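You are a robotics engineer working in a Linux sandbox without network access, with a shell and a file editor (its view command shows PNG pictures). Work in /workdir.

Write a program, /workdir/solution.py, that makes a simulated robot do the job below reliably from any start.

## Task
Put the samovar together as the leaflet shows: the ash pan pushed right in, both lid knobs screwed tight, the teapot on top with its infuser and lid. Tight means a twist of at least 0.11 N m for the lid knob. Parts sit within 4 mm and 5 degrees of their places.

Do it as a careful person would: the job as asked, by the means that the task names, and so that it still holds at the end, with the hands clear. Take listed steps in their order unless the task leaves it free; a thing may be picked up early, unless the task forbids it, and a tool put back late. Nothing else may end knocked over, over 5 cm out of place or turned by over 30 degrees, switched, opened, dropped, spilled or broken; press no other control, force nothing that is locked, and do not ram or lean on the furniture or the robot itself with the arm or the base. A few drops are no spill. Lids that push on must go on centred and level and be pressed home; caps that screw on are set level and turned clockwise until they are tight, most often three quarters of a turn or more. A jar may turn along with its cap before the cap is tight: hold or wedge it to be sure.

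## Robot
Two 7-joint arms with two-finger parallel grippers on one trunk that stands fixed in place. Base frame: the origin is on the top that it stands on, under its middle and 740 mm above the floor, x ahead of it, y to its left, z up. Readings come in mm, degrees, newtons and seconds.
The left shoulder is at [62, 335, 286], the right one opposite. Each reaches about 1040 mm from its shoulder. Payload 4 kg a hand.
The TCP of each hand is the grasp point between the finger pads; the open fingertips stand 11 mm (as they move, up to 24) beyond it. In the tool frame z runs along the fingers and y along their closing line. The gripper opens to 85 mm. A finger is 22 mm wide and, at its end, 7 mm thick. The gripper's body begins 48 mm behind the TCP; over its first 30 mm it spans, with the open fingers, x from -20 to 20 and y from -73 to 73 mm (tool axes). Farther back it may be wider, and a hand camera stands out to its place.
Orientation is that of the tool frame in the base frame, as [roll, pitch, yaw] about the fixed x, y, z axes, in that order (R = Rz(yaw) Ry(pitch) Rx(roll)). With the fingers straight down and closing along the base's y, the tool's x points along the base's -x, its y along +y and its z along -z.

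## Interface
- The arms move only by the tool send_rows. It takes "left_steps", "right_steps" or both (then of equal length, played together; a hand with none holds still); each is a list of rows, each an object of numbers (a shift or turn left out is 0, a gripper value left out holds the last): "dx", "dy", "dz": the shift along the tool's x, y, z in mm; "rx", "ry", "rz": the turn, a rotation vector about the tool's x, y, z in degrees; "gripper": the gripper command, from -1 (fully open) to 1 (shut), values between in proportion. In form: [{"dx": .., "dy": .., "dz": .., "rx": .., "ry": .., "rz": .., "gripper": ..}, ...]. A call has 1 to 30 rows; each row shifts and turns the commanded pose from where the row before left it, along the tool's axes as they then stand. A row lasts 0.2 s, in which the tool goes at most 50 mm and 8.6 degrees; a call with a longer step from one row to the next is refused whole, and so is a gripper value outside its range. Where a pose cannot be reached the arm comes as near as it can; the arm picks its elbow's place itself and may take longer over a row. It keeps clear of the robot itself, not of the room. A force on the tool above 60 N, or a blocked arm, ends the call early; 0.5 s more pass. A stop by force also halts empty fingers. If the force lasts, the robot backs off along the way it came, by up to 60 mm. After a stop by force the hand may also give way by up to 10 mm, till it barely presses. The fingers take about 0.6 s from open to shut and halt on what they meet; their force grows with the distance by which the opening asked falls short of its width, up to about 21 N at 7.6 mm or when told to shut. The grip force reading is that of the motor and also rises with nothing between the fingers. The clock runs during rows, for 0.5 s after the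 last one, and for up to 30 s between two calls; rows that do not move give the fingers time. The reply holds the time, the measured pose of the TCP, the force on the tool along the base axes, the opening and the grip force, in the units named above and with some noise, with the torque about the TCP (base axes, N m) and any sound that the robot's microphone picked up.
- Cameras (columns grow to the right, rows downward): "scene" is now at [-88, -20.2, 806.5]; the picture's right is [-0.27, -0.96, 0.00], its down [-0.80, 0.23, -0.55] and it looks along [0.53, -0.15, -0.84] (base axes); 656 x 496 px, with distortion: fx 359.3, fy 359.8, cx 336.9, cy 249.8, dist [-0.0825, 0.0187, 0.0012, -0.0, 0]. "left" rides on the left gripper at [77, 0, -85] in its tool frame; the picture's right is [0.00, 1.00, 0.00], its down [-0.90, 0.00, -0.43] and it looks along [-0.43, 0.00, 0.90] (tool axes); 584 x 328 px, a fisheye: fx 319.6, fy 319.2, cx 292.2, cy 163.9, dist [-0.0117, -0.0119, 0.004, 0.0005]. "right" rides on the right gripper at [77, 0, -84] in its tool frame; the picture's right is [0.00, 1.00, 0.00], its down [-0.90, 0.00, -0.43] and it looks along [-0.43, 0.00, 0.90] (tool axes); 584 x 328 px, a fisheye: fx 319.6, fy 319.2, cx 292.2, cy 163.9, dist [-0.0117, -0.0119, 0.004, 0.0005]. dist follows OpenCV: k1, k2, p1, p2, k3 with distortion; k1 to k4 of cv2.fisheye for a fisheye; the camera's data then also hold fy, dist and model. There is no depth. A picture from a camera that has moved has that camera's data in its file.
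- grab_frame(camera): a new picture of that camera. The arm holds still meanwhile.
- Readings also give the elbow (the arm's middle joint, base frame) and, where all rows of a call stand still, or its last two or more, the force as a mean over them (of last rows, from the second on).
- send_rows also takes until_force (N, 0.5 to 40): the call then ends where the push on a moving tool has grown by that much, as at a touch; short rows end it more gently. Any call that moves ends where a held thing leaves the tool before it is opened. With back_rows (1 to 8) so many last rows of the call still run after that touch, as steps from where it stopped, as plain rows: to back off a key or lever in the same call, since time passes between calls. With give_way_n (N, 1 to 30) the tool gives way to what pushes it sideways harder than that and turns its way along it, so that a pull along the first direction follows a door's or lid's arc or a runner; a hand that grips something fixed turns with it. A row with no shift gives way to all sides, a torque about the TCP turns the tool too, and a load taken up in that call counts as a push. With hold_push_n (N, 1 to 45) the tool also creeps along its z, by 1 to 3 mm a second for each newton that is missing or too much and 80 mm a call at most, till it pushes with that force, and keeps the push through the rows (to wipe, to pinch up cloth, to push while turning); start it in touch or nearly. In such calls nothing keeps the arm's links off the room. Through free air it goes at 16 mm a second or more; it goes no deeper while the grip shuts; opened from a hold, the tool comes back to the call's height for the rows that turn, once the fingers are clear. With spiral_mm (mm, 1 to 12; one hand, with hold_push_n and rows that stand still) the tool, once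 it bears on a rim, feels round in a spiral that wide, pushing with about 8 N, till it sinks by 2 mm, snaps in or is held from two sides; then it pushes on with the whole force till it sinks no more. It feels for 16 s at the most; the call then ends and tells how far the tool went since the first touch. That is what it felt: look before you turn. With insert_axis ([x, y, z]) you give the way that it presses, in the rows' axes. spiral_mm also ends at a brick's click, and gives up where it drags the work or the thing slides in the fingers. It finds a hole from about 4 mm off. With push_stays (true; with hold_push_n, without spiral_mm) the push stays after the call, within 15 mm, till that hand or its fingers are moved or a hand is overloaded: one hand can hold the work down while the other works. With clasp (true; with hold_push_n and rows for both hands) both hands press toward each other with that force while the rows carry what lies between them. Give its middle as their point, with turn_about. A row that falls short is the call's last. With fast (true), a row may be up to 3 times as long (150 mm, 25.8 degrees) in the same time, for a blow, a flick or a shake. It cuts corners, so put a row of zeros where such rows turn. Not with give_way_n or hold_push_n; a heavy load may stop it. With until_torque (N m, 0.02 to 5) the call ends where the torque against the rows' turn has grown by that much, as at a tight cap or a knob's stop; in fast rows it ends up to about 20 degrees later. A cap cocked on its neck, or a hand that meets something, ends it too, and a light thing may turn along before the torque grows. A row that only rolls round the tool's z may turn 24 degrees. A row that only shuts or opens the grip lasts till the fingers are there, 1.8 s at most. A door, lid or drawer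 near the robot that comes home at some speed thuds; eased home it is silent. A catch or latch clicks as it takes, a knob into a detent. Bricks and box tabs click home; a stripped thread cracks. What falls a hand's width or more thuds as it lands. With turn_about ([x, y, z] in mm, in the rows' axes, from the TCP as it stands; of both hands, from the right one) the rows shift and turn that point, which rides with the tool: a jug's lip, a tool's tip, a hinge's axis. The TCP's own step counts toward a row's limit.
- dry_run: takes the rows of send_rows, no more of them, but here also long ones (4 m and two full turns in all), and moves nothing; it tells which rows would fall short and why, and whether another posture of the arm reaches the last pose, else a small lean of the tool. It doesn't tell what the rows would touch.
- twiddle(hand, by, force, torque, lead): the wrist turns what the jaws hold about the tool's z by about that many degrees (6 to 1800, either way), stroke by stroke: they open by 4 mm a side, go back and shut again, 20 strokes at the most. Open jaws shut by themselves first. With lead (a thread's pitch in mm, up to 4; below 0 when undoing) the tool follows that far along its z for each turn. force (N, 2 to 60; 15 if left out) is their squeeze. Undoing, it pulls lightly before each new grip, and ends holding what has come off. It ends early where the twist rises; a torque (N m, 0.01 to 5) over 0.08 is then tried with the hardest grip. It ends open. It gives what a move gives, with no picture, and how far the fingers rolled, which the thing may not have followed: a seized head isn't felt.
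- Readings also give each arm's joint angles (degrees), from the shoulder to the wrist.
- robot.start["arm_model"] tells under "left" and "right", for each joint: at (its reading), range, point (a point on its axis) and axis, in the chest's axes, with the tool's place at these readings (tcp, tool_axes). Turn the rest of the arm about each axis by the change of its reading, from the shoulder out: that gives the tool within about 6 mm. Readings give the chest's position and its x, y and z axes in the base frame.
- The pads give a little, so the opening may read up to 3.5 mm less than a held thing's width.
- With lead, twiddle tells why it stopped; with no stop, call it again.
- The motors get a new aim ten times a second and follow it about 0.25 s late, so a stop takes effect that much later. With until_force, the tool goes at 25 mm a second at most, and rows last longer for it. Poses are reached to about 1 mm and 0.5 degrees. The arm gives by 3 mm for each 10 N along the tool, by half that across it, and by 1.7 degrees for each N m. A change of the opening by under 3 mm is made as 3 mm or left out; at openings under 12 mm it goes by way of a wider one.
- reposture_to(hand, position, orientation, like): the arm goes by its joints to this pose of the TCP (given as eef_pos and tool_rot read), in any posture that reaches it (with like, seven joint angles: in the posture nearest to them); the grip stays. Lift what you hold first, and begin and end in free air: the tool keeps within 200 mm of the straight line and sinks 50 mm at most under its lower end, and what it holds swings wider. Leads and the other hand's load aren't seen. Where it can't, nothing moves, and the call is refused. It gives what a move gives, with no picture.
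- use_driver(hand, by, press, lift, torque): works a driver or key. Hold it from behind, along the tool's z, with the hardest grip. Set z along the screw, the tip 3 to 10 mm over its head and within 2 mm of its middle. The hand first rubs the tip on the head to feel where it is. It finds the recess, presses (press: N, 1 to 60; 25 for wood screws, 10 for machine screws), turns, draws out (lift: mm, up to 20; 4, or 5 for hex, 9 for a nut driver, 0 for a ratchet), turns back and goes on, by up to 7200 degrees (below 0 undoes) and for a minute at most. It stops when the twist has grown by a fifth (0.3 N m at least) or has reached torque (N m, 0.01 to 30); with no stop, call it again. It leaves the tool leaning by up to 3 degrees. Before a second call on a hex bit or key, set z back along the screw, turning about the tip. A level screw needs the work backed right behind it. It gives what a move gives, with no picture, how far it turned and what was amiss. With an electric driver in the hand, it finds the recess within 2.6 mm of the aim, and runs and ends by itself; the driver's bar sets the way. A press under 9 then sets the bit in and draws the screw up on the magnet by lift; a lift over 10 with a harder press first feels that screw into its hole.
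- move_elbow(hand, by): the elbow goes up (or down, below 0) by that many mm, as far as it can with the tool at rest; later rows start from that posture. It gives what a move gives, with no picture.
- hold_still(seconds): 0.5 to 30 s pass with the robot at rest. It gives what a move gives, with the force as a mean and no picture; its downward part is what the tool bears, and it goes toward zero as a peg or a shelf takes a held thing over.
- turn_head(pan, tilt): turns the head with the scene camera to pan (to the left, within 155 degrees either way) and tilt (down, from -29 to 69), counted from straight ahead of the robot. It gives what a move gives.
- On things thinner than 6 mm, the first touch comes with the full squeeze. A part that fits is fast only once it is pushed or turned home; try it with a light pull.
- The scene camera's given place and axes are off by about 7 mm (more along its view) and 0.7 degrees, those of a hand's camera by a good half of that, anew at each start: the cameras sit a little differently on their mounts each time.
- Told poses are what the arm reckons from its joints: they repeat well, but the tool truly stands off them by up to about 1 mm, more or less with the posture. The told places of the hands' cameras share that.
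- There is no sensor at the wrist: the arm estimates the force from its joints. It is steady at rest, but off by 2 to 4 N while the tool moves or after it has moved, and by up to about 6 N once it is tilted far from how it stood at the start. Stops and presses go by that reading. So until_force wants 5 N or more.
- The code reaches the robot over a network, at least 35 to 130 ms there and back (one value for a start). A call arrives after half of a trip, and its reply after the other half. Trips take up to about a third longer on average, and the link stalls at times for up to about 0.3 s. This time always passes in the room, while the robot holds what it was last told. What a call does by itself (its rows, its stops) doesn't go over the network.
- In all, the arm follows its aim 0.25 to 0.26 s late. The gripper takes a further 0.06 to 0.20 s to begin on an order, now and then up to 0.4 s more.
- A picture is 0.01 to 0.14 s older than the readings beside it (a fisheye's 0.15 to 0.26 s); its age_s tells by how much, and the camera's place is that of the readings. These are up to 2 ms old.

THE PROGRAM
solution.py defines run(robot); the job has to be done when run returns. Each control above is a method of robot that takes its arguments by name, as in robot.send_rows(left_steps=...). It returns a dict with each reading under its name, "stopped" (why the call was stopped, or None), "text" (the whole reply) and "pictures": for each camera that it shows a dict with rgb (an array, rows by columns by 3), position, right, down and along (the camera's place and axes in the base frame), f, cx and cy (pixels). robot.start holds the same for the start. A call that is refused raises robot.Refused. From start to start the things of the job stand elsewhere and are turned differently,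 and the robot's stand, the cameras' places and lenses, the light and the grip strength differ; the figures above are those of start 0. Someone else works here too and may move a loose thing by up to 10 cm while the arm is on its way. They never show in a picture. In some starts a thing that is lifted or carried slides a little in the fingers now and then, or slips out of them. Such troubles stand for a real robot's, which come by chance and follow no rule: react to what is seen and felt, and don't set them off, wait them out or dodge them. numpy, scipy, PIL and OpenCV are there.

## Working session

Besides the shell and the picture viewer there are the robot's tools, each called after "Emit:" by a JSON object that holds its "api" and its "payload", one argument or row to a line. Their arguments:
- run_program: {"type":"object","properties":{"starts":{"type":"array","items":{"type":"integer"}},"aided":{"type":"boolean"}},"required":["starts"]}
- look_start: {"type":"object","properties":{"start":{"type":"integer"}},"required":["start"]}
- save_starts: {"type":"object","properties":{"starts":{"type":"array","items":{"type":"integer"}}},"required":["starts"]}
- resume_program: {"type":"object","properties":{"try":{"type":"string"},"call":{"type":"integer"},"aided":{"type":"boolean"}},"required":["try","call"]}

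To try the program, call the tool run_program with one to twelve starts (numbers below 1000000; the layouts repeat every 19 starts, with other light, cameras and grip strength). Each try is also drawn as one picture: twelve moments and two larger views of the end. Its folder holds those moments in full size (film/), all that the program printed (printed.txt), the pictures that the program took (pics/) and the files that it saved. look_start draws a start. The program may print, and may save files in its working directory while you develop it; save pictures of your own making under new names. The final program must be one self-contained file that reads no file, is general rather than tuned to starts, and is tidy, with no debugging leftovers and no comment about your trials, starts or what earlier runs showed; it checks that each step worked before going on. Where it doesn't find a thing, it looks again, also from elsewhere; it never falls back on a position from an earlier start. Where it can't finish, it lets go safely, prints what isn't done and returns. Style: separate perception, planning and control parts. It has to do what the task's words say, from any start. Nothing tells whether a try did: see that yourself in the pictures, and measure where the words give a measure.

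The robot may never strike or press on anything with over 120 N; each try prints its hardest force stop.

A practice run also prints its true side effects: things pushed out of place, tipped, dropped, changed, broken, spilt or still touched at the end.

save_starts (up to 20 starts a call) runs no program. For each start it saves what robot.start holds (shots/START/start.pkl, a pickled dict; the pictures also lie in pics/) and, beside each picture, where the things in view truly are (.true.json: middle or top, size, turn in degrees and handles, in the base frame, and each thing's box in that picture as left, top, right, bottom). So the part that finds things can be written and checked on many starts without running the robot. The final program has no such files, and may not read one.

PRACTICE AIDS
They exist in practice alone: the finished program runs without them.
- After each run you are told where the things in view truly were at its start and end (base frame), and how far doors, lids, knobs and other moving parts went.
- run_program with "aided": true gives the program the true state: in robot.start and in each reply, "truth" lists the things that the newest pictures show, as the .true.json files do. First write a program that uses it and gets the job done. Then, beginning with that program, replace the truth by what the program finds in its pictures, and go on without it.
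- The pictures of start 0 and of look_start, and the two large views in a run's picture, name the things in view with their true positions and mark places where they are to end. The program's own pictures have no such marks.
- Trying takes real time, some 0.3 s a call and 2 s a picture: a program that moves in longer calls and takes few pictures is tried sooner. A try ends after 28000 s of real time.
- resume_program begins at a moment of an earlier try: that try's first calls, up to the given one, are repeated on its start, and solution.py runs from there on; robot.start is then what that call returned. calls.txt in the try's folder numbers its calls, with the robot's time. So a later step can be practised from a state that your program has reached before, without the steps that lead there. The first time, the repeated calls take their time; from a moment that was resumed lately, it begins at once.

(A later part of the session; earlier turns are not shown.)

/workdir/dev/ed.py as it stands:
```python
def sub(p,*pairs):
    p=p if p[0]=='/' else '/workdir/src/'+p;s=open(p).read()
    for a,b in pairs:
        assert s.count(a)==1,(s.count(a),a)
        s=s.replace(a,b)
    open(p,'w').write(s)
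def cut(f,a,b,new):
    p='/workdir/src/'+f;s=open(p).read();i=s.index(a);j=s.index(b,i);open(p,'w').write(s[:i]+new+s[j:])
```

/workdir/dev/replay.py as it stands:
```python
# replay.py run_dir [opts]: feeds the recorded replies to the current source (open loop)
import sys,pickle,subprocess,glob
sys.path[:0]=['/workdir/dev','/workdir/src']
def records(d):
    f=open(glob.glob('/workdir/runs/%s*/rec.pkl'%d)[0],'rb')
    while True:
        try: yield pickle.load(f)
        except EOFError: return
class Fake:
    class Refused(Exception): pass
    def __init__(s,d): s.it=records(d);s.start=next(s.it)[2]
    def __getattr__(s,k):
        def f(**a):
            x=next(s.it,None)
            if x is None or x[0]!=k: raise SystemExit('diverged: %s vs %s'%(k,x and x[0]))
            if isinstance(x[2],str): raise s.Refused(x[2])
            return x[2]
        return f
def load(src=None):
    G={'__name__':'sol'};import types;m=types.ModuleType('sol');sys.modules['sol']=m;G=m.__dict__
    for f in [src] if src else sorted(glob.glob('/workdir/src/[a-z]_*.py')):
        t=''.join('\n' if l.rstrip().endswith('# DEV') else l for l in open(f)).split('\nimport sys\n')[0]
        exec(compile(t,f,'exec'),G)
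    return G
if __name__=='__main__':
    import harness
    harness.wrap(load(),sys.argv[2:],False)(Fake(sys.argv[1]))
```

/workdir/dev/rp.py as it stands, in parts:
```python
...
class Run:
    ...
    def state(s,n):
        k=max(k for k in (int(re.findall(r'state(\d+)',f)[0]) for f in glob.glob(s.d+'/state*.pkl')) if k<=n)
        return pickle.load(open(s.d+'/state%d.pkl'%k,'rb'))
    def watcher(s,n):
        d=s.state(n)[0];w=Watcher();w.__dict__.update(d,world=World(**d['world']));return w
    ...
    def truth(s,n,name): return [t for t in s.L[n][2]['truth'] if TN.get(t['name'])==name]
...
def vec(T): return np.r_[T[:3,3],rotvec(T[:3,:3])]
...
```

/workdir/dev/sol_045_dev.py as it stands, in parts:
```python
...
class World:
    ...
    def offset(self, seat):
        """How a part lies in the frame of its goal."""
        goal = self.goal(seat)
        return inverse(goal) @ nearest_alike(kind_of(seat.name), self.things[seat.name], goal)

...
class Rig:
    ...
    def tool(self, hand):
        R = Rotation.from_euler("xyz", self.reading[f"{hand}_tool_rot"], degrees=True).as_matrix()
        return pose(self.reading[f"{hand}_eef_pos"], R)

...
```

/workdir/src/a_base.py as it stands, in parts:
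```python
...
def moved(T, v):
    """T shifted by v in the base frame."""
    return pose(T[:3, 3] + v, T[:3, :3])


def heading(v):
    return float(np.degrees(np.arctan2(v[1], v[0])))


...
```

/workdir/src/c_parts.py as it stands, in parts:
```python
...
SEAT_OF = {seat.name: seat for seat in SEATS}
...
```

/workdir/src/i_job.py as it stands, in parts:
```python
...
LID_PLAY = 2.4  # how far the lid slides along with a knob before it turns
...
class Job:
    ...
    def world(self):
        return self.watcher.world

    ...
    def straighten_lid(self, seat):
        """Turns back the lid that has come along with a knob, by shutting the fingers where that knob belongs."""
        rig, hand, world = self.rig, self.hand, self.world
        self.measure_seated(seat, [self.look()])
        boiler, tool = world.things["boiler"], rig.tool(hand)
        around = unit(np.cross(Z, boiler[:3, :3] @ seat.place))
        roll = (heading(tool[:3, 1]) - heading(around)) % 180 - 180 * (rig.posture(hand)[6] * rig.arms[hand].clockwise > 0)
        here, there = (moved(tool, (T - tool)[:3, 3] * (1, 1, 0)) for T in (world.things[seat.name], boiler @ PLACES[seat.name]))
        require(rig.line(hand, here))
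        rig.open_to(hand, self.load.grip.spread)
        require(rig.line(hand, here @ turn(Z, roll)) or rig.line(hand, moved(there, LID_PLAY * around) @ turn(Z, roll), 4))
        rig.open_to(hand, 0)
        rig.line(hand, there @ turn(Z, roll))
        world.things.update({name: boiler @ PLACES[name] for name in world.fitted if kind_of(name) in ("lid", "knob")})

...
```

```bash
cd /workdir && W=200 dev/log 053_start2020 225 335 | grep -v "send \|repo \|STATE" | head -70; grep -n "def offset" -B3 -A12 src/*.py; grep -n "def goal" -A12 src/*.py; grep -n "def turn_lid_with" -A12 src/*.py; grep -n "def is_fast" -A10 src/*.py
```

```text
[225 t458] in fingers lid [-0. -0.08 -0.31 0. 0. 0.53] 0.85/0.78/0.81 op 56.0 <lid [0.5 0.5 -0.1] yaw -0.3 tilt 0.1/0>
[225 t458] samovar moved [-0.15 -0.03 0.16] 0.07/0.73/0.66 <boiler [-0. -1.2 -0.] yaw 1.0 tilt 0.0/0> 
[229 t464] inserted lid short -0.1
[234 t467] samovar moved [0.12 -0.23 -0.75] 0.05/0.58/0.72 <boiler [0.3 -1. -0.] yaw 0.2 tilt 0.0/0> 
[234 t467] inspect lid None off [-0.24 -0.22 -0. -0. 0. 0.47] 0.88/0.88/0.87 0.95/0.84/0.85 <lid [0.5 0. 0.] yaw -0.3 tilt 0.0/0>
[235 t467] TAKE knob 1 left table [447. 20.] lean 90 w 21.4 cost 56 [61. 57. -0. 52. 0. 71. 91.] [38. 38. -0. 93. 0. 48. 81.]
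[241 t487] measure knob 1 [380. -233.5 11.] 1.00/0.93/0.97 1.00/0.93/0.98 <knob 1 [-0. 0.5 0.] yaw - tilt 90.8/90>
[248 t495] in fingers knob 1 [-0. -0. 0.58 0. -0. -0.] 0.90/0.90/0.94 op 22.0 <knob 1 [-0.1 -0.2 0.1] yaw - tilt 89.9/89>
[255 t502] measure knob 1 [452. 22.9 12.2] 1.00/0.92/0.97 1.00/0.92/0.97 <knob 1 [-0. -0.1 1.2] yaw - tilt 89.3/90>
[256 t502] TAKE knob 1 left table [464. 33.] lean 45 w 21.4 cost 44 [66. 59. 0. 70. 35. 82. 39.] [12. 61. -11. 64. -23. 87. 137.]
[262 t510] measure knob 1 [452.7 23.7 11.4] 1.00/0.82/0.97 1.00/0.77/0.96 <knob 1 [0.7 0.7 0.4] yaw - tilt 89.9/90>
[270 t522] in fingers knob 1 [1.79 -0.01 -1.79 -0. 0. -0.] 0.86/0.72/0.94 op 21.6 <knob 1 [0.5 0.9 -0.6] yaw - tilt 0.2/0>
[277 t529] measure knob 1 [449.2 25.2 16.4] 1.00/0.63/0.95 1.00/0.77/0.95 <knob 1 [-0.8 0.2 -0.6] yaw - tilt 0.0/0>
[278 t529] TAKE knob 1 left seat lean 0 w 21.4 cost 11 [38. 37. -0. 93. 0. 51. 142.] [45. -5. 1. 122. 0. 63. 141.]
[284 t536] measure knob 1 [450.5 24.7 16.4] 1.00/0.90/0.95 1.00/0.90/0.97 <knob 1 [0.5 -0.3 -0.6] yaw - tilt 0.0/0>
[292 t546] in fingers knob 1 [-0. 0.17 -0.25 0. 0. -0.] 0.87/0.81/0.74 op 21.6 <knob 1 [0.1 0.5 -0.2] yaw - tilt 0.3/0>
[292 t546] samovar moved [0.77 1.06 0.14] 0.66/0.90/0.87 <boiler [1.5 -0.6 -0.] yaw 0.4 tilt 0.0/0> <lid est-true [1.5 -0.4 0.] yaw -0.0 tilt 0.0/0>
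[296 t564] in fingers knob 1 [0. -0.23 -0.04 -0. 0. 0.] 0.88/0.79/0.56 op 21.6 <knob 1 [0.1 -0.5 -0.1] yaw - tilt 0.2/0>
[296 t564] samovar moved [-0.53 -0.6 -0.25] 0.62/0.94/0.85 <boiler [0.8 -0.7 -0.] yaw 0.1 tilt 0.0/0> <lid est-true [0.8 -0.4 0.] yaw 0.2 tilt 0.0/0>
[298 t568] inserted knob 1 short 3.4
[299 t632] twiddle [234.7 157.9 215.3] [29. -2. -15. 127. -0. 54. 149.] {'stopped': None, 'time_s': 632.1, 'fingers rolled': 1020.0, 'strokes': 6}
[300 t654] twiddle [235.8 157.8 214.7] [24. -1. -19. 126. -1. 54. -36.] {'stopped': 'the twist at the wrist rose to the torque asked for', 'time_s': 654.2, 'fingers rolled': 42.0, 'strokes': 2}
[301 t666] twiddle [236. 158.6 214.5] [24. -1. -19. 126. -0. 55. -28.] {'stopped': 'the twist at the wrist rose to the torque asked for', 'time_s': 665.6, 'fingers rolled': 2.0, 'strokes': 2}
[302 t666] samovar moved [0.5 -1.22 1.57] 0.66/0.90/0.96 <boiler [-0.2 -2.9 -0.] yaw 1.7 tilt 0.0/0> <lid est-true [0.6 -0.1 0.] yaw 2.1 tilt 0.0/0>
[302 t666] inspect knob 1 None off [-0.64 -0.01 0. -0. 0. 0.] 1.00/0.78/0.73 <knob 1 [-0.3 -0.2 -0.6] yaw - tilt 0.0/0>
[313 t675] samovar moved [-0. 0.05 -1.79] 0.74/0.91/0.90 <boiler [0.6 -1.8 -0.] yaw -0.1 tilt 0.0/0> <lid est-true [0.8 -0.6 0.] yaw -1.0 tilt 0.0/0>
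[313 t675] inspect knob 1 None off [-0.7 -0.04 0. -0. 0. -0.] 1.00/0.71/0.78 1.00/0.69/0.81 <knob 1 [0.6 -0.1 -0.6] yaw - tilt 0.0/0>
[313 t675] LOOK AT [281.03 127.09 207.8]
[317 t685] samovar moved [0.48 0.75 0.24] 0.95/0.92/0.86 <boiler [1.3 -1.6 -0.] yaw 0.1 tilt 0.0/0> <lid est-true [1.1 -0.1 0.] yaw 0.5 tilt 0.0/0>
[317 t685] samovar moved [0.01 -0.59 -0.46] 0.94/0.84/0.92 <boiler [1.2 -1.8 -0.] yaw -0.4 tilt 0.0/0> <lid est-true [1.3 -0.7 0.] yaw 0.9 tilt 0.0/0>
[317 t685] Trouble: the knob 1 does not sit right
[317 t685] LOOK AT [239.54 154.62 179.79]
[321 t694] samovar moved [-0.48 -0.1 0.3] 0.85/0.94/0.91 <boiler [0.6 -1.8 -0.] yaw -0.1 tilt 0.0/0> <lid est-true [0.7 -0.2 0.] yaw 0.9 tilt 0.0/0>
[321 t694] inspect knob 1 None off [-0.39 -0.02 0. -0. 0. 0.] 1.00/0.73/0.80 1.00/0.61/0.79 <knob 1 [0.5 -0.1 -0.6] yaw - tilt 0.0/0>
[321 t694] LOOK AT [281.08 127.13 207.8]
[325 t703] samovar moved [0.28 0.59 0.05] 0.95/0.92/0.86 <boiler [1.2 -1.5 -0.] yaw -0.0 tilt 0.0/0> <lid est-true [0.8 0.1 0.] yaw 0.5 tilt 0.0/0>
[325 t703] samovar moved [-0.55 -0.31 -0.26] 0.94/0.83/0.92 <boiler [0.7 -1.2 -0.] yaw -0.3 tilt 0.0/0> <lid est-true [0.9 -0.1 0.] yaw 1.1 tilt 0.0/0>
[331 t709] inspect knob 1 None off [-0.22 -0.02 0. 0. -0. 0.] 1.00/0.77/0.72 1.00/0.81/0.72 <knob 1 [0.5 -0.6 -0.6] yaw - tilt 0.0/0>
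[335 t714] samovar moved [0.02 -0.55 -0.38] 0.75/0.90/0.86 <boiler [0.5 -1.5 -0.] yaw -0.6 tilt 0.0/0> <lid est-true [0.8 -0.1 0.] yaw 0.7 tilt 0.0/0>
[335 t714] inspect knob 1 None off [-0.19 -0.02 0. -0. 0. -0.] 0.89/0.84/0.78 <knob 1 [-0.5 -0.6 -0.6] yaw - tilt 0.0/0>
src/d_body.py-155-        off = (apply(carrier @ inverse(PLACES[seat.on]), seat.place) - apply(boiler, seat.place)) * (1, 1, 0)
src/d_body.py-156-        return moved(boiler @ pose(seat.place), unit(off) * max(0.0, np.linalg.norm(off) - seat.play))
src/d_body.py-157-
src/d_body.py:158:    def offset(self, seat):
src/d_body.py-159-        """How a part lies in the frame of its goal."""
src/d_body.py-160-        goal = self.goal(seat)
src/d_body.py-161-        return inverse(goal) @ nearest_alike(kind_of(seat.name), self.things[seat.name], goal)
src/d_body.py-162-
src/d_body.py-163-    def is_fast(self, seat):
src/d_body.py-164-        """Whether a part sticks in its slot or on its thread, so that it can't be lifted."""
src/d_body.py-165-        if kind_of(seat.name) not in ("pan", "knob") or seat.on not in self.samovar():
src/d_body.py-166-            return False
src/d_body.py-167-        offset = self.offset(seat)
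src/d_body.py-168-        aside, out = np.linalg.norm(np.cross(offset[:3, 3], seat.way)), -offset[:3, 3] @ seat.way
src/d_body.py-169-        return seat.name in self.threaded or (aside < 6 and out < seat.depth - 5 and gap(offset, np.eye(4))[1] < 15)
src/d_body.py-170-
src/d_body.py:151:    def goal(self, seat):
src/d_body.py-152-        """Where a part is to sit: as near to its place on the boiler as the part that carries it lets it be."""
src/d_body.py-153-        boiler = self.things["boiler"]
src/d_body.py-154-        carrier = nearest_alike(seat.on, self.things[seat.on], boiler @ PLACES[seat.on])
src/d_body.py-155-        off = (apply(carrier @ inverse(PLACES[seat.on]), seat.place) - apply(boiler, seat.place)) * (1, 1, 0)
src/d_body.py-156-        return moved(boiler @ pose(seat.place), unit(off) * max(0.0, np.linalg.norm(off) - seat.play))
src/d_body.py-157-
src/d_body.py-158-    def offset(self, seat):
src/d_body.py-159-        """How a part lies in the frame of its goal."""
src/d_body.py-160-        goal = self.goal(seat)
src/d_body.py-161-        return inverse(goal) @ nearest_alike(kind_of(seat.name), self.things[seat.name], goal)
src/d_body.py-162-
src/d_body.py-163-    def is_fast(self, seat):
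src/d_body.py:171:    def turn_lid_with(self, seat):
src/d_body.py-172-        """Turns the lid and its knobs to where this knob was seen."""
src/d_body.py-173-        lid = self.things["lid"]
src/d_body.py-174-        was, seen = (heading(T[:3, 3] - lid[:3, 3]) for T in (self.goal(seat), self.things[seat.name]))
src/d_body.py-175-        self.things["lid"] = lid @ turn(Z, seen - was)
src/d_body.py-176-        self.things.update({each.name: self.goal(each) for each in SEATS if each.thread and each.name in self.fitted and each != seat})
src/d_body.py-177-
src/d_body.py-178-    def top(self):
src/d_body.py-179-        """The top of the samovar."""
src/d_body.py-180-        height = max(apply(T, SHAPES[kind_of(name)].skin)[:, 2].max() for name, T in self.samovar().items())
src/d_body.py-181-        return apply(self.things["boiler"], height * Z)
src/d_body.py-182-
src/d_body.py-183-    def inside_table(self, points):
src/d_body.py:163:    def is_fast(self, seat):
src/d_body.py-164-        """Whether a part sticks in its slot or on its thread, so that it can't be lifted."""
src/d_body.py-165-        if kind_of(seat.name) not in ("pan", "knob") or seat.on not in self.samovar():
src/d_body.py-166-            return False
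src/d_body.py-167-        offset = self.offset(seat)
src/d_body.py-168-        aside, out = np.linalg.norm(np.cross(offset[:3, 3], seat.way)), -offset[:3, 3] @ seat.way
src/d_body.py-169-        return seat.name in self.threaded or (aside < 6 and out < seat.depth - 5 and gap(offset, np.eye(4))[1] < 15)
src/d_body.py-170-
src/d_body.py-171-    def turn_lid_with(self, seat):
src/d_body.py-172-        """Turns the lid and its knobs to where this knob was seen."""
src/d_body.py-173-        lid = self.things["lid"]
```

```bash
cd /workdir && cat > /tmp/t2.py <<'E'
from rp import *
np.set_printoptions(precision=2,suppress=True)
import sys
for name in sys.argv[1:]:
  R=Run(name)
  ks=sorted(int(re.findall(r'state(\d+)',f)[0]) for f in glob.glob(R.d+'/state*.pkl'))
  print(name)
  for k in ks:
    w=R.watcher(k).world
    if 'lid' in w.fitted:
        try:
            b=R.truth(k,'boiler')[0];l=R.truth(k,'lid')[0]
        except Exception as e: b=None
        print(k,vec(w.offset(SEAT_OF['lid'])), [vec(w.offset(SEAT_OF[n]))[:2] for n in ('knob 1','knob 2') if n in w.fitted], (b,l) if k==ks[-1] and b else '')
E
dev/py /tmp/t2.py 053_start2020 | cut -c1-700; grep -n "^SEATS" -A16 src/*.py; grep -n "class Seat" -A16 src/*.py
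```

```text
053_start2020
234 [-0.24 -0.22 -0.   -0.    0.    0.47] [] 
255 [-0.24 -0.22 -0.   -0.    0.    0.47] [] 
277 [-0.24 -0.22 -0.   -0.    0.    0.47] [] 
317 [ 0.67  2.18 -0.   -0.   -0.    4.24] [array([-0.69, -0.05])] 
350 [ 1.01  2.52 -0.    0.    0.    4.15] [array([-0.85, -0.06])] 
383 [ 0.86  2.7  -0.   -0.    0.    4.38] [array([-1.03, -0.08])] 
416 [ 0.56  2.7  -0.   -0.    0.    4.06] [array([-0.78, -0.06])] 
449 [ 0.63  2.74 -0.    0.    0.    4.16] [array([-0.58, -0.04])] 
482 [ 0.16  2.87 -0.   -0.    0.    4.22] [array([-0.5 , -0.04])] 
515 [-0.03  2.88 -0.   -0.    0.    4.45] [array([-0.94, -0.07])] 
548 [-0.01  2.88 -0.    0.    0.    4.2 ] [array([-0.93, -0.07])] 
581 [ 0.02  2.81 -0.    0.    0.    4.37] [array([-0.22, -0.02])] 
615 [ 0.12  2.13 -0.    0.    0.    4.16] [array([-0.13, -0.01])] 
648 [ 0.44  2.82 -0.   -0.    0.    4.28] [array([-0.38, -0.03])] 
682 [ 0.52  1.77 -0.    0.    0.    4.62] [array([-0.06, -0.  ])] 
715 [ 0.86  2.69 -0.   -0.    0.    4.32] [array([-0.94, -0.07])] 
749 [ 0.36  2.8  -0.   -0.    0.    4.53] [array([-0.75, -0.06])] 
783 [ 0.73  2.67 -0.    0.    0.    4.61] [array([-0.75, -0.06])] 
820 [ 0.4   2.42 -0.    0.    0.    3.13] [array([-0.25, -0.01])] 
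844 [ 0.4   2.42 -0.    0.    0.    3.13] [array([-0.25, -0.01])] 
851 [ 0.4   2.42 -0.    0.    0.    3.13] [array([-0.25, -0.01])] 
874 [ 0.4   2.42 -0.    0.    0.    3.13] [array([-0.25, -0.01])] 
915 [-1.87  1.04 -0.    0.    0.   -0.29] [array([0., 0.]), array([ 0.47, -0.  ])] 
939 [-2.43  1.09 -0.   -0.   -0.   -0.44] [array([ 0., -0.]), array([ 0.47, -0.  ])] 
965 [-2.43  1.09 -0.   -0.   -0.   -1.14] [array([0., 0.]), array([ 0.47, -0.01])] 
991 [-2.43  1.09 -0.   -0.   -0.   -0.67] [array([ 0., -0.]), array([ 0.47, -0.01])] 
1015 [-2.43  1.09 -0.   -0.   -0.   -0.39] [array([0., 0.]), array([ 0.47, -0.  ])] ({'name': 'samovar boiler', 'centre': [246.0, 153.0, 90.0], 'size': [229.0, 144.0, 180.0], 'yaw': -35.0, 'tilt': 0, 'foot_top_z': [0.0, 180.0]}, {'name': 'boiler lid', 'centre': [280.0, 129.0, 170.0], 'size': [144.0, 144.0, 32.0], 'yaw': 145.0, 'tilt': 0, 'foot_top_z': [154.0, 186.0]})
src/c_parts.py:267:SEATS = [
src/c_parts.py-268-    Seat("pan", "boiler", (0, -70, 15.7), 63, (0, 1, 0)),
src/c_parts.py-269-    Seat("handle", "boiler", (-120, 0, 66.4), 20),
src/c_parts.py-270-    Seat("insert", "boiler", (0, 0, 90.2), 90, proof=0.42),
src/c_parts.py-271-    Seat("lid", "boiler", (0, 0, 154.3), 22),
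src/c_parts.py-272-    Seat("knob 1", "lid", (-STUD, 0, 175.0), 12, thread=3.1),
src/c_parts.py-273-    Seat("knob 2", "lid", (STUD, 0, 175.0), 12, thread=3.1),
src/c_parts.py-274-    Seat("ring", "insert", (0, 0, 184.1), 7, play=1.2),
src/c_parts.py-275-    Seat("teapot", "ring", (0, 0, 210.3), 5.7, play=0.6),
src/c_parts.py-276-    Seat("infuser", "teapot", (0, 0, 242.9), 39, play=0.8, proof=0.47),
src/c_parts.py-277-    Seat("potlid", "infuser", (0, 0, 287.9), 5.5, play=0.5, proof=0.54),
src/c_parts.py-278-]
src/c_parts.py-279-SEAT_OF = {seat.name: seat for seat in SEATS}
src/c_parts.py-280-PLACES = {"boiler": np.eye(4), **{seat.name: pose(seat.place) for seat in SEATS}}
src/c_parts.py-281-
src/c_parts.py-282-
src/c_parts.py-283-def kind_of(name):
src/c_parts.py:255:class Seat:
src/c_parts.py-256-    """Where a part belongs, in the frame of the boiler, and how it goes in."""
src/c_parts.py-257-    name: str
src/c_parts.py-258-    on: str
src/c_parts.py-259-    place: tuple
src/c_parts.py-260-    depth: float
src/c_parts.py-261-    way: tuple = (0, 0, -1)
src/c_parts.py-262-    thread: float = 0.0  # how far it is screwed on after it bears
src/c_parts.py-263-    play: float = 0.0  # how far off its carrier's middle it surely goes in
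src/c_parts.py-264-    proof: float = 0.28  # how well its model must suit a picture to tell it from the empty seat
src/c_parts.py-265-
src/c_parts.py-266-
src/c_parts.py-267-SEATS = [
src/c_parts.py-268-    Seat("pan", "boiler", (0, -70, 15.7), 63, (0, 1, 0)),
src/c_parts.py-269-    Seat("handle", "boiler", (-120, 0, 66.4), 20),
src/c_parts.py-270-    Seat("insert", "boiler", (0, 0, 90.2), 90, proof=0.42),
src/c_parts.py-271-    Seat("lid", "boiler", (0, 0, 154.3), 22),
```

```bash
cd /workdir && cat dev/final.py; timeout 500 dev/py dev/final.py 053 2>&1 | cut -c1-260
```

```text
# final true errors of aided runs: final.py 036
from rp import *
import os
for d in sorted(glob.glob('/workdir/runs/%s*'%sys.argv[1])):
    if not os.path.exists(d+'/rec.pkl'): continue
    R=Run(os.path.basename(d));last={}
    for k,a,r in R.L:
        if not isinstance(r,str):
            for t in r.get('truth',[]): last[TN.get(t['name'])]=t
    if 'boiler' not in last: continue
    b=last['boiler'];y=b['yaw'];ax=np.array(b['centre'][:2])+43*np.array([np.cos(np.radians(y)),np.sin(np.radians(y))])
    tr=open(d+'/trace.txt').read();be=[float(x) for x in re.findall(r'samovar moved.*?<boiler est-true \[.*?\] yaw (\S+)',tr)]
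    print(os.path.basename(d),'yaw',*['%s %+.0f'%(n,wrap(last[n]['yaw']-y,180)) for n in('handle','lid','teapot') if n in last],'off',*['%s %.1f'%(n,np.linalg.norm(ax-last[n]['centre'][:2])) for n in('lid','ring','teapot','potlid') if n in last],'boiler yaw err max %.1f last %.1f'%(max(map(abs,be or [0])),(be or [0])[-1]))
053_start2013 yaw handle +0 lid +1 teapot -1 off lid 1.2 ring 1.5 teapot 2.6 potlid 2.5 boiler yaw err max 0.6 last -0.0
053_start2014 yaw handle +1 lid -2 teapot +2 off lid 1.5 ring 0.7 teapot 1.5 potlid 3.5 boiler yaw err max 1.7 last 0.9
053_start2015 yaw handle +0 lid +1 teapot +0 off lid 0.0 ring 1.0 teapot 1.4 potlid 1.0 boiler yaw err max 1.6 last 0.1
053_start2016 yaw handle +0 lid +0 teapot +0 off lid 1.1 ring 1.6 teapot 1.6 potlid 1.9 boiler yaw err max 0.8 last 0.6
053_start2017 yaw handle +0 lid -1 teapot +3 off lid 1.9 ring 2.1 teapot 2.5 potlid 1.1 boiler yaw err max 1.2 last -0.2
053_start2018 yaw handle -16 lid +9 teapot +41 off lid 414.5 ring 293.9 teapot 336.5 potlid 411.0 boiler yaw err max 0.0 last 0.0
053_start2019 yaw handle +0 lid +0 teapot +1 off lid 1.6 ring 0.6 teapot 0.6 potlid 1.0 boiler yaw err max 1.6 last 0.1
053_start2020 yaw handle +1 lid +0 teapot +0 off lid 1.4 ring 1.0 teapot 1.0 potlid 1.4 boiler yaw err max 1.9 last 0.1
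053_start2021 yaw handle +1 lid +0 teapot +0 off lid 1.8 ring 2.7 teapot 3.4 potlid 1.6 boiler yaw err max 1.2 last 0.4
053_start2024 yaw handle +0 lid +0 teapot +0 off lid 0.4 ring 0.4 teapot 1.2 potlid 1.1 boiler yaw err max 0.7 last 0.4
053_start2027 yaw handle -1 lid -1 teapot +0 off lid 0.5 ring 1.0 teapot 0.6 potlid 1.5 boiler yaw err max 1.3 last -0.2
053_start2029 yaw handle +0 lid +0 teapot +0 off lid 1.4 ring 0.6 teapot 1.5 potlid 0.6 boiler yaw err max 1.8 last 0.5
```

```bash
cd /workdir && cat > /tmp/t3.py <<'E'
from rp import *
np.set_printoptions(precision=2,suppress=True)
R=Run('053_start2020')
for n in list(range(300,314))+list(range(333,348)):
    k,a,r=R.L[n]
    if isinstance(r,str): print(n,k,r[:80]);continue
    t={x['name']:x for x in r.get('truth',[])}
    print(n,k,r.get('left_eef_pos'),r.get('left_tool_rot'),r.get('left_opening'),r.get('left_contact_force'),[(x[:9],t[x]['centre'][:2],t[x].get('yaw')) for x in t if 'boiler' in x or 'knob' in x] if k=='grab_frame' else '')
E
dev/py /tmp/t3.py | cut -c1-330; grep -n "^STUD" src/*.py
```

```text
300 twiddle [235.8, 157.8, 214.7] [179.8, 0.0, -6.7] 32.3 [0.4, -1.8, -0.9] 
301 twiddle [236.0, 158.6, 214.5] [-179.9, 0.2, -15.3] 32.3 [0.1, -1.5, -0.5] 
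302 grab_frame None None None None [('samovar b', [246.0, 153.0], -35.0), ('boiler li', [282.0, 129.0], 147.0), ('lid knob', [236.0, 159.0], -57.0)]
303 send_rows [236.0, 158.6, 214.5] [-179.9, 0.3, -15.3] 32.3 [0.1, -1.4, -0.5] 
304 send_rows [236.0, 158.6, 214.5] [-179.9, 0.3, -15.3] 35.1 [0.1, -1.4, -0.4] 
305 send_rows [236.0, 158.6, 214.4] [-179.9, 0.3, -33.4] 35.1 [0.3, -0.6, -0.9] 
306 send_rows [234.3, 155.5, 214.3] [-179.9, 0.3, -33.3] 35.1 [0.6, -0.9, 0.3] 
307 send_rows [234.3, 155.6, 214.4] [-179.8, 0.3, -33.3] 22.0 [0.3, 0.2, 0.5] 
308 send_rows [235.6, 157.7, 214.6] [-179.9, 0.3, -33.4] 22.0 [-1.3, -0.9, 0.3] 
309 send_rows [235.7, 157.8, 214.7] [179.9, 0.2, -33.4] 35.1 [-1.7, -1.8, 0.7] 
310 send_rows [235.1, 157.2, 242.8] [179.9, 0.1, -33.4] 35.1 [0.0, -0.5, 0.0] 
311 grab_frame None None None None [('samovar b', [246.0, 153.0], -35.0), ('boiler li', [282.0, 129.0], 148.0), ('lid knob', [235.0, 158.0], -56.0)]
312 send_rows [235.9, 158.6, 290.5] [179.9, 0.0, -33.4] 35.6 [0.9, -1.6, -1.3] 
313 grab_frame None None None None [('samovar b', [246.0, 153.0], -35.0), ('boiler li', [282.0, 129.0], 148.0), ('lid knob', [235.0, 158.0], -56.0)]
333 send_rows [235.5, 157.1, 214.2] [-179.9, -0.1, 58.4] 35.1 [-1.2, 0.8, -1.9] 
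334 send_rows [235.5, 157.2, 214.4] [-179.9, -0.1, 58.5] 22.0 [-1.3, 0.8, -1.5] 
335 grab_frame None None None None [('samovar b', [246.0, 153.0], -35.0), ('boiler li', [282.0, 129.0], 148.0), ('lid knob', [236.0, 158.0], -56.0)]
336 send_rows [235.5, 157.2, 214.4] [-179.9, -0.1, 58.5] 22.0 [-1.3, 0.9, -1.5] 
337 send_rows [235.5, 157.1, 214.3] [-179.9, -0.1, 58.5] 35.1 [-1.2, 0.7, -1.9] 
338 send_rows [235.4, 157.2, 213.8] [-179.9, 0.0, -35.5] 35.1 [-1.3, 0.0, 0.2] 
339 send_rows [234.2, 157.7, 213.9] [-179.9, 0.0, -35.5] 35.1 [0.3, -0.4, 1.4] 
340 send_rows [234.3, 157.7, 214.9] [-179.9, 0.0, -35.6] 22.0 [1.8, 1.0, 0.7] 
341 send_rows [235.2, 158.3, 214.8] [180.0, 0.0, -35.8] 22.0 [0.0, -2.9, 1.1] 
342 send_rows [235.2, 158.4, 214.8] [-179.9, 0.0, -35.9] 35.1 [2.1, -0.6, -1.5] 
343 send_rows [235.9, 159.1, 242.6] [180.0, -0.1, -35.9] 35.1 [1.5, -0.4, -0.9] 
344 grab_frame None None None None [('samovar b', [246.0, 153.0], -35.0), ('boiler li', [283.0, 129.0], 148.0), ('lid knob', [236.0, 158.0], -56.0)]
345 send_rows [235.2, 158.6, 290.0] [-179.9, -0.1, -35.9] 35.1 [0.3, -0.9, -0.4] 
346 grab_frame None None None None [('samovar b', [246.0, 153.0], -35.0), ('boiler li', [283.0, 129.0], 148.0), ('lid knob', [236.0, 158.0], -56.0)]
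347 reposture_to [281.4, 127.8, 398.4] [-179.8, 0.0, -44.8] 35.1 [-0.2, -0.4, 0.1] 
src/c_parts.py:59:STUD = 55.0  # from the middle of the lid
```

```bash
cd /workdir && cat > /tmp/e2.py <<'E'
from ed import *
sub('i_job.py',
('''        roll = (heading(tool[:3, 1]) - heading(around)) % 180''','''        beyond = -LID_PLAY * np.clip(heading(world.offset(SEAT_OF["lid"])[:3, 0]), -1, 1) * around
        roll = (heading(tool[:3, 1]) - heading(around)) % 180'''),
('moved(there, LID_PLAY * around) @','moved(there, beyond) @'))
E
dev/py /tmp/e2.py; grep -n "def heading" -A3 src/a_base.py; W=190 dev/log 053_start2015 425 470 | grep -v "STATE" | head -50
```

```text
78:def heading(v):
79-    return float(np.degrees(np.arctan2(v[1], v[0])))
80-
81-
[425 t875] send right at [511.2 -166.5 291.3] err [-0.1 0.2 9.5] F [0. 0.7 0.2] op 50.0 STOP
[426 t875] in fingers teapot [1.68 0.43 -2.92 -0.02 -0. 0.03] 0.84/0.63/0.97 op 50.0 <teapot [-0.9 1.3 0.1] yaw 0.4 tilt 0.2/0>
[428 t877] send right at [506.7 -166.3 296.8] err [0.5 0.4 0.3] F [1.8 -0.1 -2.8] op 50.0 
[429 t879] send right at [506.1 -166. 291.1] err [-0.1 0.7 9.3] F [1.3 -0.4 -1.1] op 50.0 STOP
[430 t880] send right at [506.1 -166.5 291.] err [-0.1 0.2 9.2] F [1.2 0.4 0.1] op 50.0 STOP
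[431 t880] in fingers teapot [1.85 0.45 -3.2 -0.02 -0. 0.04] 0.84/0.62/0.97 op 50.0 <teapot [-1. 1.1 -0.3] yaw -0.0 tilt 0.1/0>
[433 t882] send right at [509.9 -163.9 296.7] err [-0.2 0.5 0.5] F [-0.5 -0.3 -2.1] op 50.0 
[434 t884] send right at [510.1 -163.7 291.2] err [-0. 0.7 9.7] F [0.4 1.1 0.7] op 50.0 STOP
[435 t886] send right at [510.3 -163.8 291.2] err [0.2 0.6 9.7] F [0.5 1.5 0.7] op 50.0 STOP
[436 t886] in fingers teapot [1.61 0.18 -2.79 0. -0. -0.] 0.84/0.58/0.97 op 50.0 <teapot [0.1 1.8 -0.1] yaw 0.5 tilt 0.1/0>
[438 t889] send right at [508. -169.3 296.7] err [0.2 -0.5 0.] F [1.9 1.2 -0.9] op 50.0 
[439 t891] send right at [507.8 -168.7 291.3] err [0. 0.1 9.3] F [2. 0.1 0.7] op 50.0 STOP
[440 t892] send right at [507.8 -168.7 291.3] err [0. 0.1 9.3] F [1.9 0.1 1.2] op 50.0 STOP
[441 t892] in fingers teapot [1.88 0.53 -3.26 -0.03 -0. 0.06] 0.84/0.62/0.96 op 50.0 <teapot [-0.3 2.1 0.1] yaw 0.4 tilt 0.1/0>
[443 t895] send right at [506.8 -164.8 296.] err [-0.6 -0.4 -0.1] F [1. 0. -2.2] op 50.0 
[444 t897] send right at [507.2 -164.9 291.1] err [-0.2 -0.5 9.7] F [1.6 1.5 -0.4] op 50.0 STOP
[445 t899] send right at [507.2 -164.9 291.1] err [-0.2 -0.5 9.7] F [1.6 1.6 -0.2] op 50.0 STOP
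[446 t899] in fingers teapot [1.78 0.25 -3.08 -0.01 -0. 0.02] 0.85/0.63/0.96 op 50.0 <teapot [-0.8 1.8 -0.1] yaw -0.1 tilt 0.1/0>
[448 t901] send right at [509.9 -168.5 296.6] err [-0.4 0.4 0.3] F [0.5 1.1 -1.7] op 50.0 
[449 t903] send right at [510.4 -168.1 291.2] err [0.1 0.8 9.6] F [0.1 1.4 -0.2] op 50.0 STOP
[450 t904] send right at [510.2 -168.4 291.2] err [-0.1 0.5 9.6] F [0.2 1. 0.1] op 50.0 STOP
[451 t904] in fingers teapot [1.79 0.15 -3.1 -0.04 -0. 0.08] 0.84/0.63/0.96 op 50.0 <teapot [-0.9 1.3 -0.] yaw 0.5 tilt 0.0/0>
[452 t906] Trouble: the teapot does not find its seat
[454 t908] send right at [509.3 -166.5 360.7] err [-0.2 0.1 0.1] F [-0.2 -1.5 -1.] op 50.0 
[458 t920] sight samovar scene True 0.72/0.86/0.93 <boiler [-0.3 -1.8 -0.] yaw 0.3 tilt 0.0/0>
[458 t920] LOOK AT [507.96 -159.83 216.]
[460 t929] sight samovar left True 0.75/0.92/0.96 <boiler [0.1 -1.7 -0.] yaw 0.1 tilt 0.0/0>
[464 t946] in fingers teapot [1.52 0.17 -2.63 -0.06 -0. 0.11] 0.84/0.66/0.98 op 50.0 <teapot [0.1 -1.5 -0.4] yaw 0.0 tilt 0.1/0>
[466 t950] send right at [298.5 83.5 81.4] err [0.4 -0.2 9.5] F [-0.2 0.3 2.] op 50.0 STOP
```

```bash
cd /workdir && W=190 dev/log 053_start2027 470 540 | grep -v "STATE" | head -60
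```

```text
[470 t1037] send left at [515.4 149.9 225.5] err [0.5 0.2 14.2] F [-0.9 1.5 2.1] op 55.9 STOP
[471 t1037] in fingers ring [-2.35 -0.21 4.42 -0. 1.19 -0.] 0.87/0.32/0.58 op 55.9 <ring [0.4 -3.2 12.1] yaw - tilt 1.0/2>
[473 t1039] send left at [516.4 150.7 227.] err [-0.4 -0.1 -0.3] F [-2. 0.8 1.6] op 55.9 
[474 t1041] send left at [516.4 150.7 225.4] err [-0.4 -0.1 14.1] F [-1.8 1.4 3.4] op 55.9 STOP
[475 t1042] send left at [516.2 150.7 225.3] err [-0.6 -0.1 14.] F [-1.5 1.1 2.9] op 55.9 STOP
[476 t1042] in fingers ring [-2.35 -0.21 4.42 -0. 1.19 -0.] 0.87/0.29/0.57 op 55.9 <ring [0.3 -2.4 11.9] yaw - tilt 1.2/2>
[478 t1044] send left at [515.9 148.9 227.5] err [0.4 0.3 0.2] F [-0.4 1.7 0.9] op 55.9 
[479 t1046] send left at [515.4 148.5 225.3] err [-0.1 -0.1 14.] F [-0.5 2.5 2.9] op 55.9 STOP
[480 t1048] send left at [515.8 148.5 225.1] err [0.3 -0.1 13.8] F [0.1 2.7 1.8] op 55.9 STOP
[481 t1048] in fingers ring [-2.35 -0.21 4.42 -0. 1.19 -0.] 0.87/0.26/0.59 op 55.9 <ring [-0.2 -3.6 11.7] yaw - tilt 1.3/1>
[483 t1050] send left at [515.7 150.6 227.2] err [0.2 -0.2 -0.1] F [0. 0.9 -0.1] op 55.9 
[484 t1051] send left at [515.8 150.5 224.9] err [0.3 -0.3 13.6] F [0.6 1. 2.8] op 55.9 STOP
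[485 t1052] send left at [515.5 150.5 224.9] err [-0. -0.3 13.6] F [0.7 0.6 3.1] op 55.9 STOP
[486 t1052] in fingers ring [-2.35 -0.21 4.42 -0. 1.19 -0.] 0.86/0.32/0.55 op 55.9 <ring [0.5 -2.6 11.5] yaw - tilt 1.2/1>
[488 t1054] send left at [517. 149.2 227.6] err [0.2 0.6 0.3] F [0.5 2.7 1.3] op 55.9 
[489 t1056] send left at [516.9 149.2 224.9] err [0.1 0.6 13.6] F [-0.5 2.1 2.2] op 55.9 STOP
[490 t1057] send left at [516.8 149.3 224.9] err [-0. 0.7 13.6] F [-0.8 2. 2.4] op 55.9 STOP
[491 t1057] in fingers ring [-2.35 -0.21 4.42 -0. 1.19 -0.] 0.87/0.35/0.59 op 55.9 <ring [-0.1 -2.8 12.5] yaw - tilt 1.3/1>
[493 t1059] send left at [518.7 148.8 227.2] err [-0.1 -0.9 -0.1] F [-3.4 2.5 0.3] op 55.9 
[494 t1061] send left at [518.8 148.9 225.] err [0. -0.8 13.7] F [-1.9 2.2 0.6] op 55.9 STOP
[495 t1062] send left at [518.6 148.9 224.7] err [-0.2 -0.8 13.4] F [-2.3 2.7 0.7] op 55.9 STOP
[496 t1062] in fingers ring [-2.35 -0.21 4.42 -0. 1.19 -0.] 0.86/0.28/0.58 op 55.9 <ring [0.6 -3.1 12.3] yaw - tilt 1.4/1>
[498 t1065] send left at [514.1 149.7 228.4] err [0.5 -0. 1.1] F [0.2 1.2 -0.7] op 55.9 
[499 t1066] send left at [514.2 149.7 224.9] err [0.6 -0. 13.6] F [-0.8 1.8 0.8] op 55.9 STOP
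[500 t1068] send left at [514.2 149.7 224.9] err [0.6 -0. 13.6] F [-0.3 2. 1.3] op 55.9 STOP
[501 t1068] in fingers ring [-2.35 -0.21 4.42 -0. 1.19 -0.] 0.86/0.32/0.58 op 55.9 <ring [0.3 -3.4 12.5] yaw - tilt 0.9/1>
[503 t1070] send left at [516.6 150.7 227.6] err [-0.9 -1.3 0.3] F [-1.5 -2.5 0.2] op 55.9 
[504 t1072] send left at [516.7 150.7 225.] err [-0.8 -1.3 13.7] F [0.1 -1.2 1.3] op 55.9 STOP
[505 t1073] send left at [516.7 150.8 224.9] err [-0.8 -1.2 13.6] F [0.6 -1.2 2.] op 55.9 STOP
[506 t1073] in fingers ring [-2.35 -0.21 4.42 -0. 1.19 -0.] 0.85/0.34/0.57 op 55.9 <ring [0.8 -2.4 11.5] yaw - tilt 0.7/1>
[508 t1076] send left at [516. 149.4 227.4] err [1.1 1.9 0.1] F [0.2 1.3 -0.2] op 55.9 
[509 t1077] send left at [515.3 148.7 224.4] err [0.4 1.2 13.1] F [-0.7 1.2 1.6] op 55.9 STOP
[510 t1079] send left at [515.4 148.7 224.4] err [0.5 1.2 13.1] F [-0.4 0.8 1.8] op 55.9 STOP
[511 t1079] in fingers ring [-2.35 -0.21 4.42 -0. 1.19 -0.] 0.86/0.30/0.60 op 55.9 <ring [0.5 -3.3 12.] yaw - tilt 1.7/0>
[513 t1081] send left at [515.5 150.8 227.4] err [0.6 -1.2 0.1] F [0.5 -2.4 0.4] op 55.9 
[514 t1082] send left at [514.8 150.3 224.9] err [-0.1 -1.7 13.6] F [0.1 -0.3 0.4] op 55.9 STOP
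[515 t1084] send left at [514.9 150.6 225.] err [0. -1.4 13.7] F [1.4 0.2 1.3] op 55.9 STOP
[516 t1084] in fingers ring [-2.35 -0.21 4.42 -0. 1.19 -0.] 0.87/0.29/0.57 op 55.9 <ring [0. -2.6 11.6] yaw - tilt 0.6/1>
[518 t1086] send left at [516.8 149.3 227.] err [-0.7 1.8 -0.3] F [-1.4 2. -1.8] op 55.9 
[519 t1088] send left at [517.4 149. 224.6] err [-0.1 1.5 13.3] F [-1.6 1.7 0.1] op 55.9 STOP
[520 t1089] send left at [517.6 148.9 224.6] err [0.1 1.4 13.3] F [-1.5 1.7 -0.3] op 55.9 STOP
[521 t1089] in fingers ring [-2.35 -0.21 4.42 -0. 1.19 -0.] 0.87/0.37/0.60 op 55.9 <ring [0.7 -3.1 12.2] yaw - tilt 1.7/0>
[522 t1090] Trouble: the ring does not find its seat
[524 t1097] send left at [516.6 150.4 361.] err [0.4 -1.2 0.6] F [-2. 3.9 -1.7] op 55.9 
[528 t1107] sight samovar scene True 0.86/0.93/0.95 <boiler [1.6 1.3 -0.] yaw 0.0 tilt 0.0/0>
[528 t1107] LOOK AT [516.21 149.66 207.8]
[530 t1115] sight samovar right True 0.90/0.92/0.96 <boiler [3.3 -0.1 -0.] yaw 0.2 tilt 0.0/0>
[534 t1130] in fingers ring [-4.73 0.25 11.66 -0. 4.56 -0.] 0.91/0.90/0.98 op 55.9 <ring [0.3 1.9 12.5] yaw - tilt 1.3/3>
[536 t1133] send left at [125.2 126.5 41.2] err [0.1 0.1 6.3] F [-2.2 1.6 2.4] op 55.9 STOP
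```

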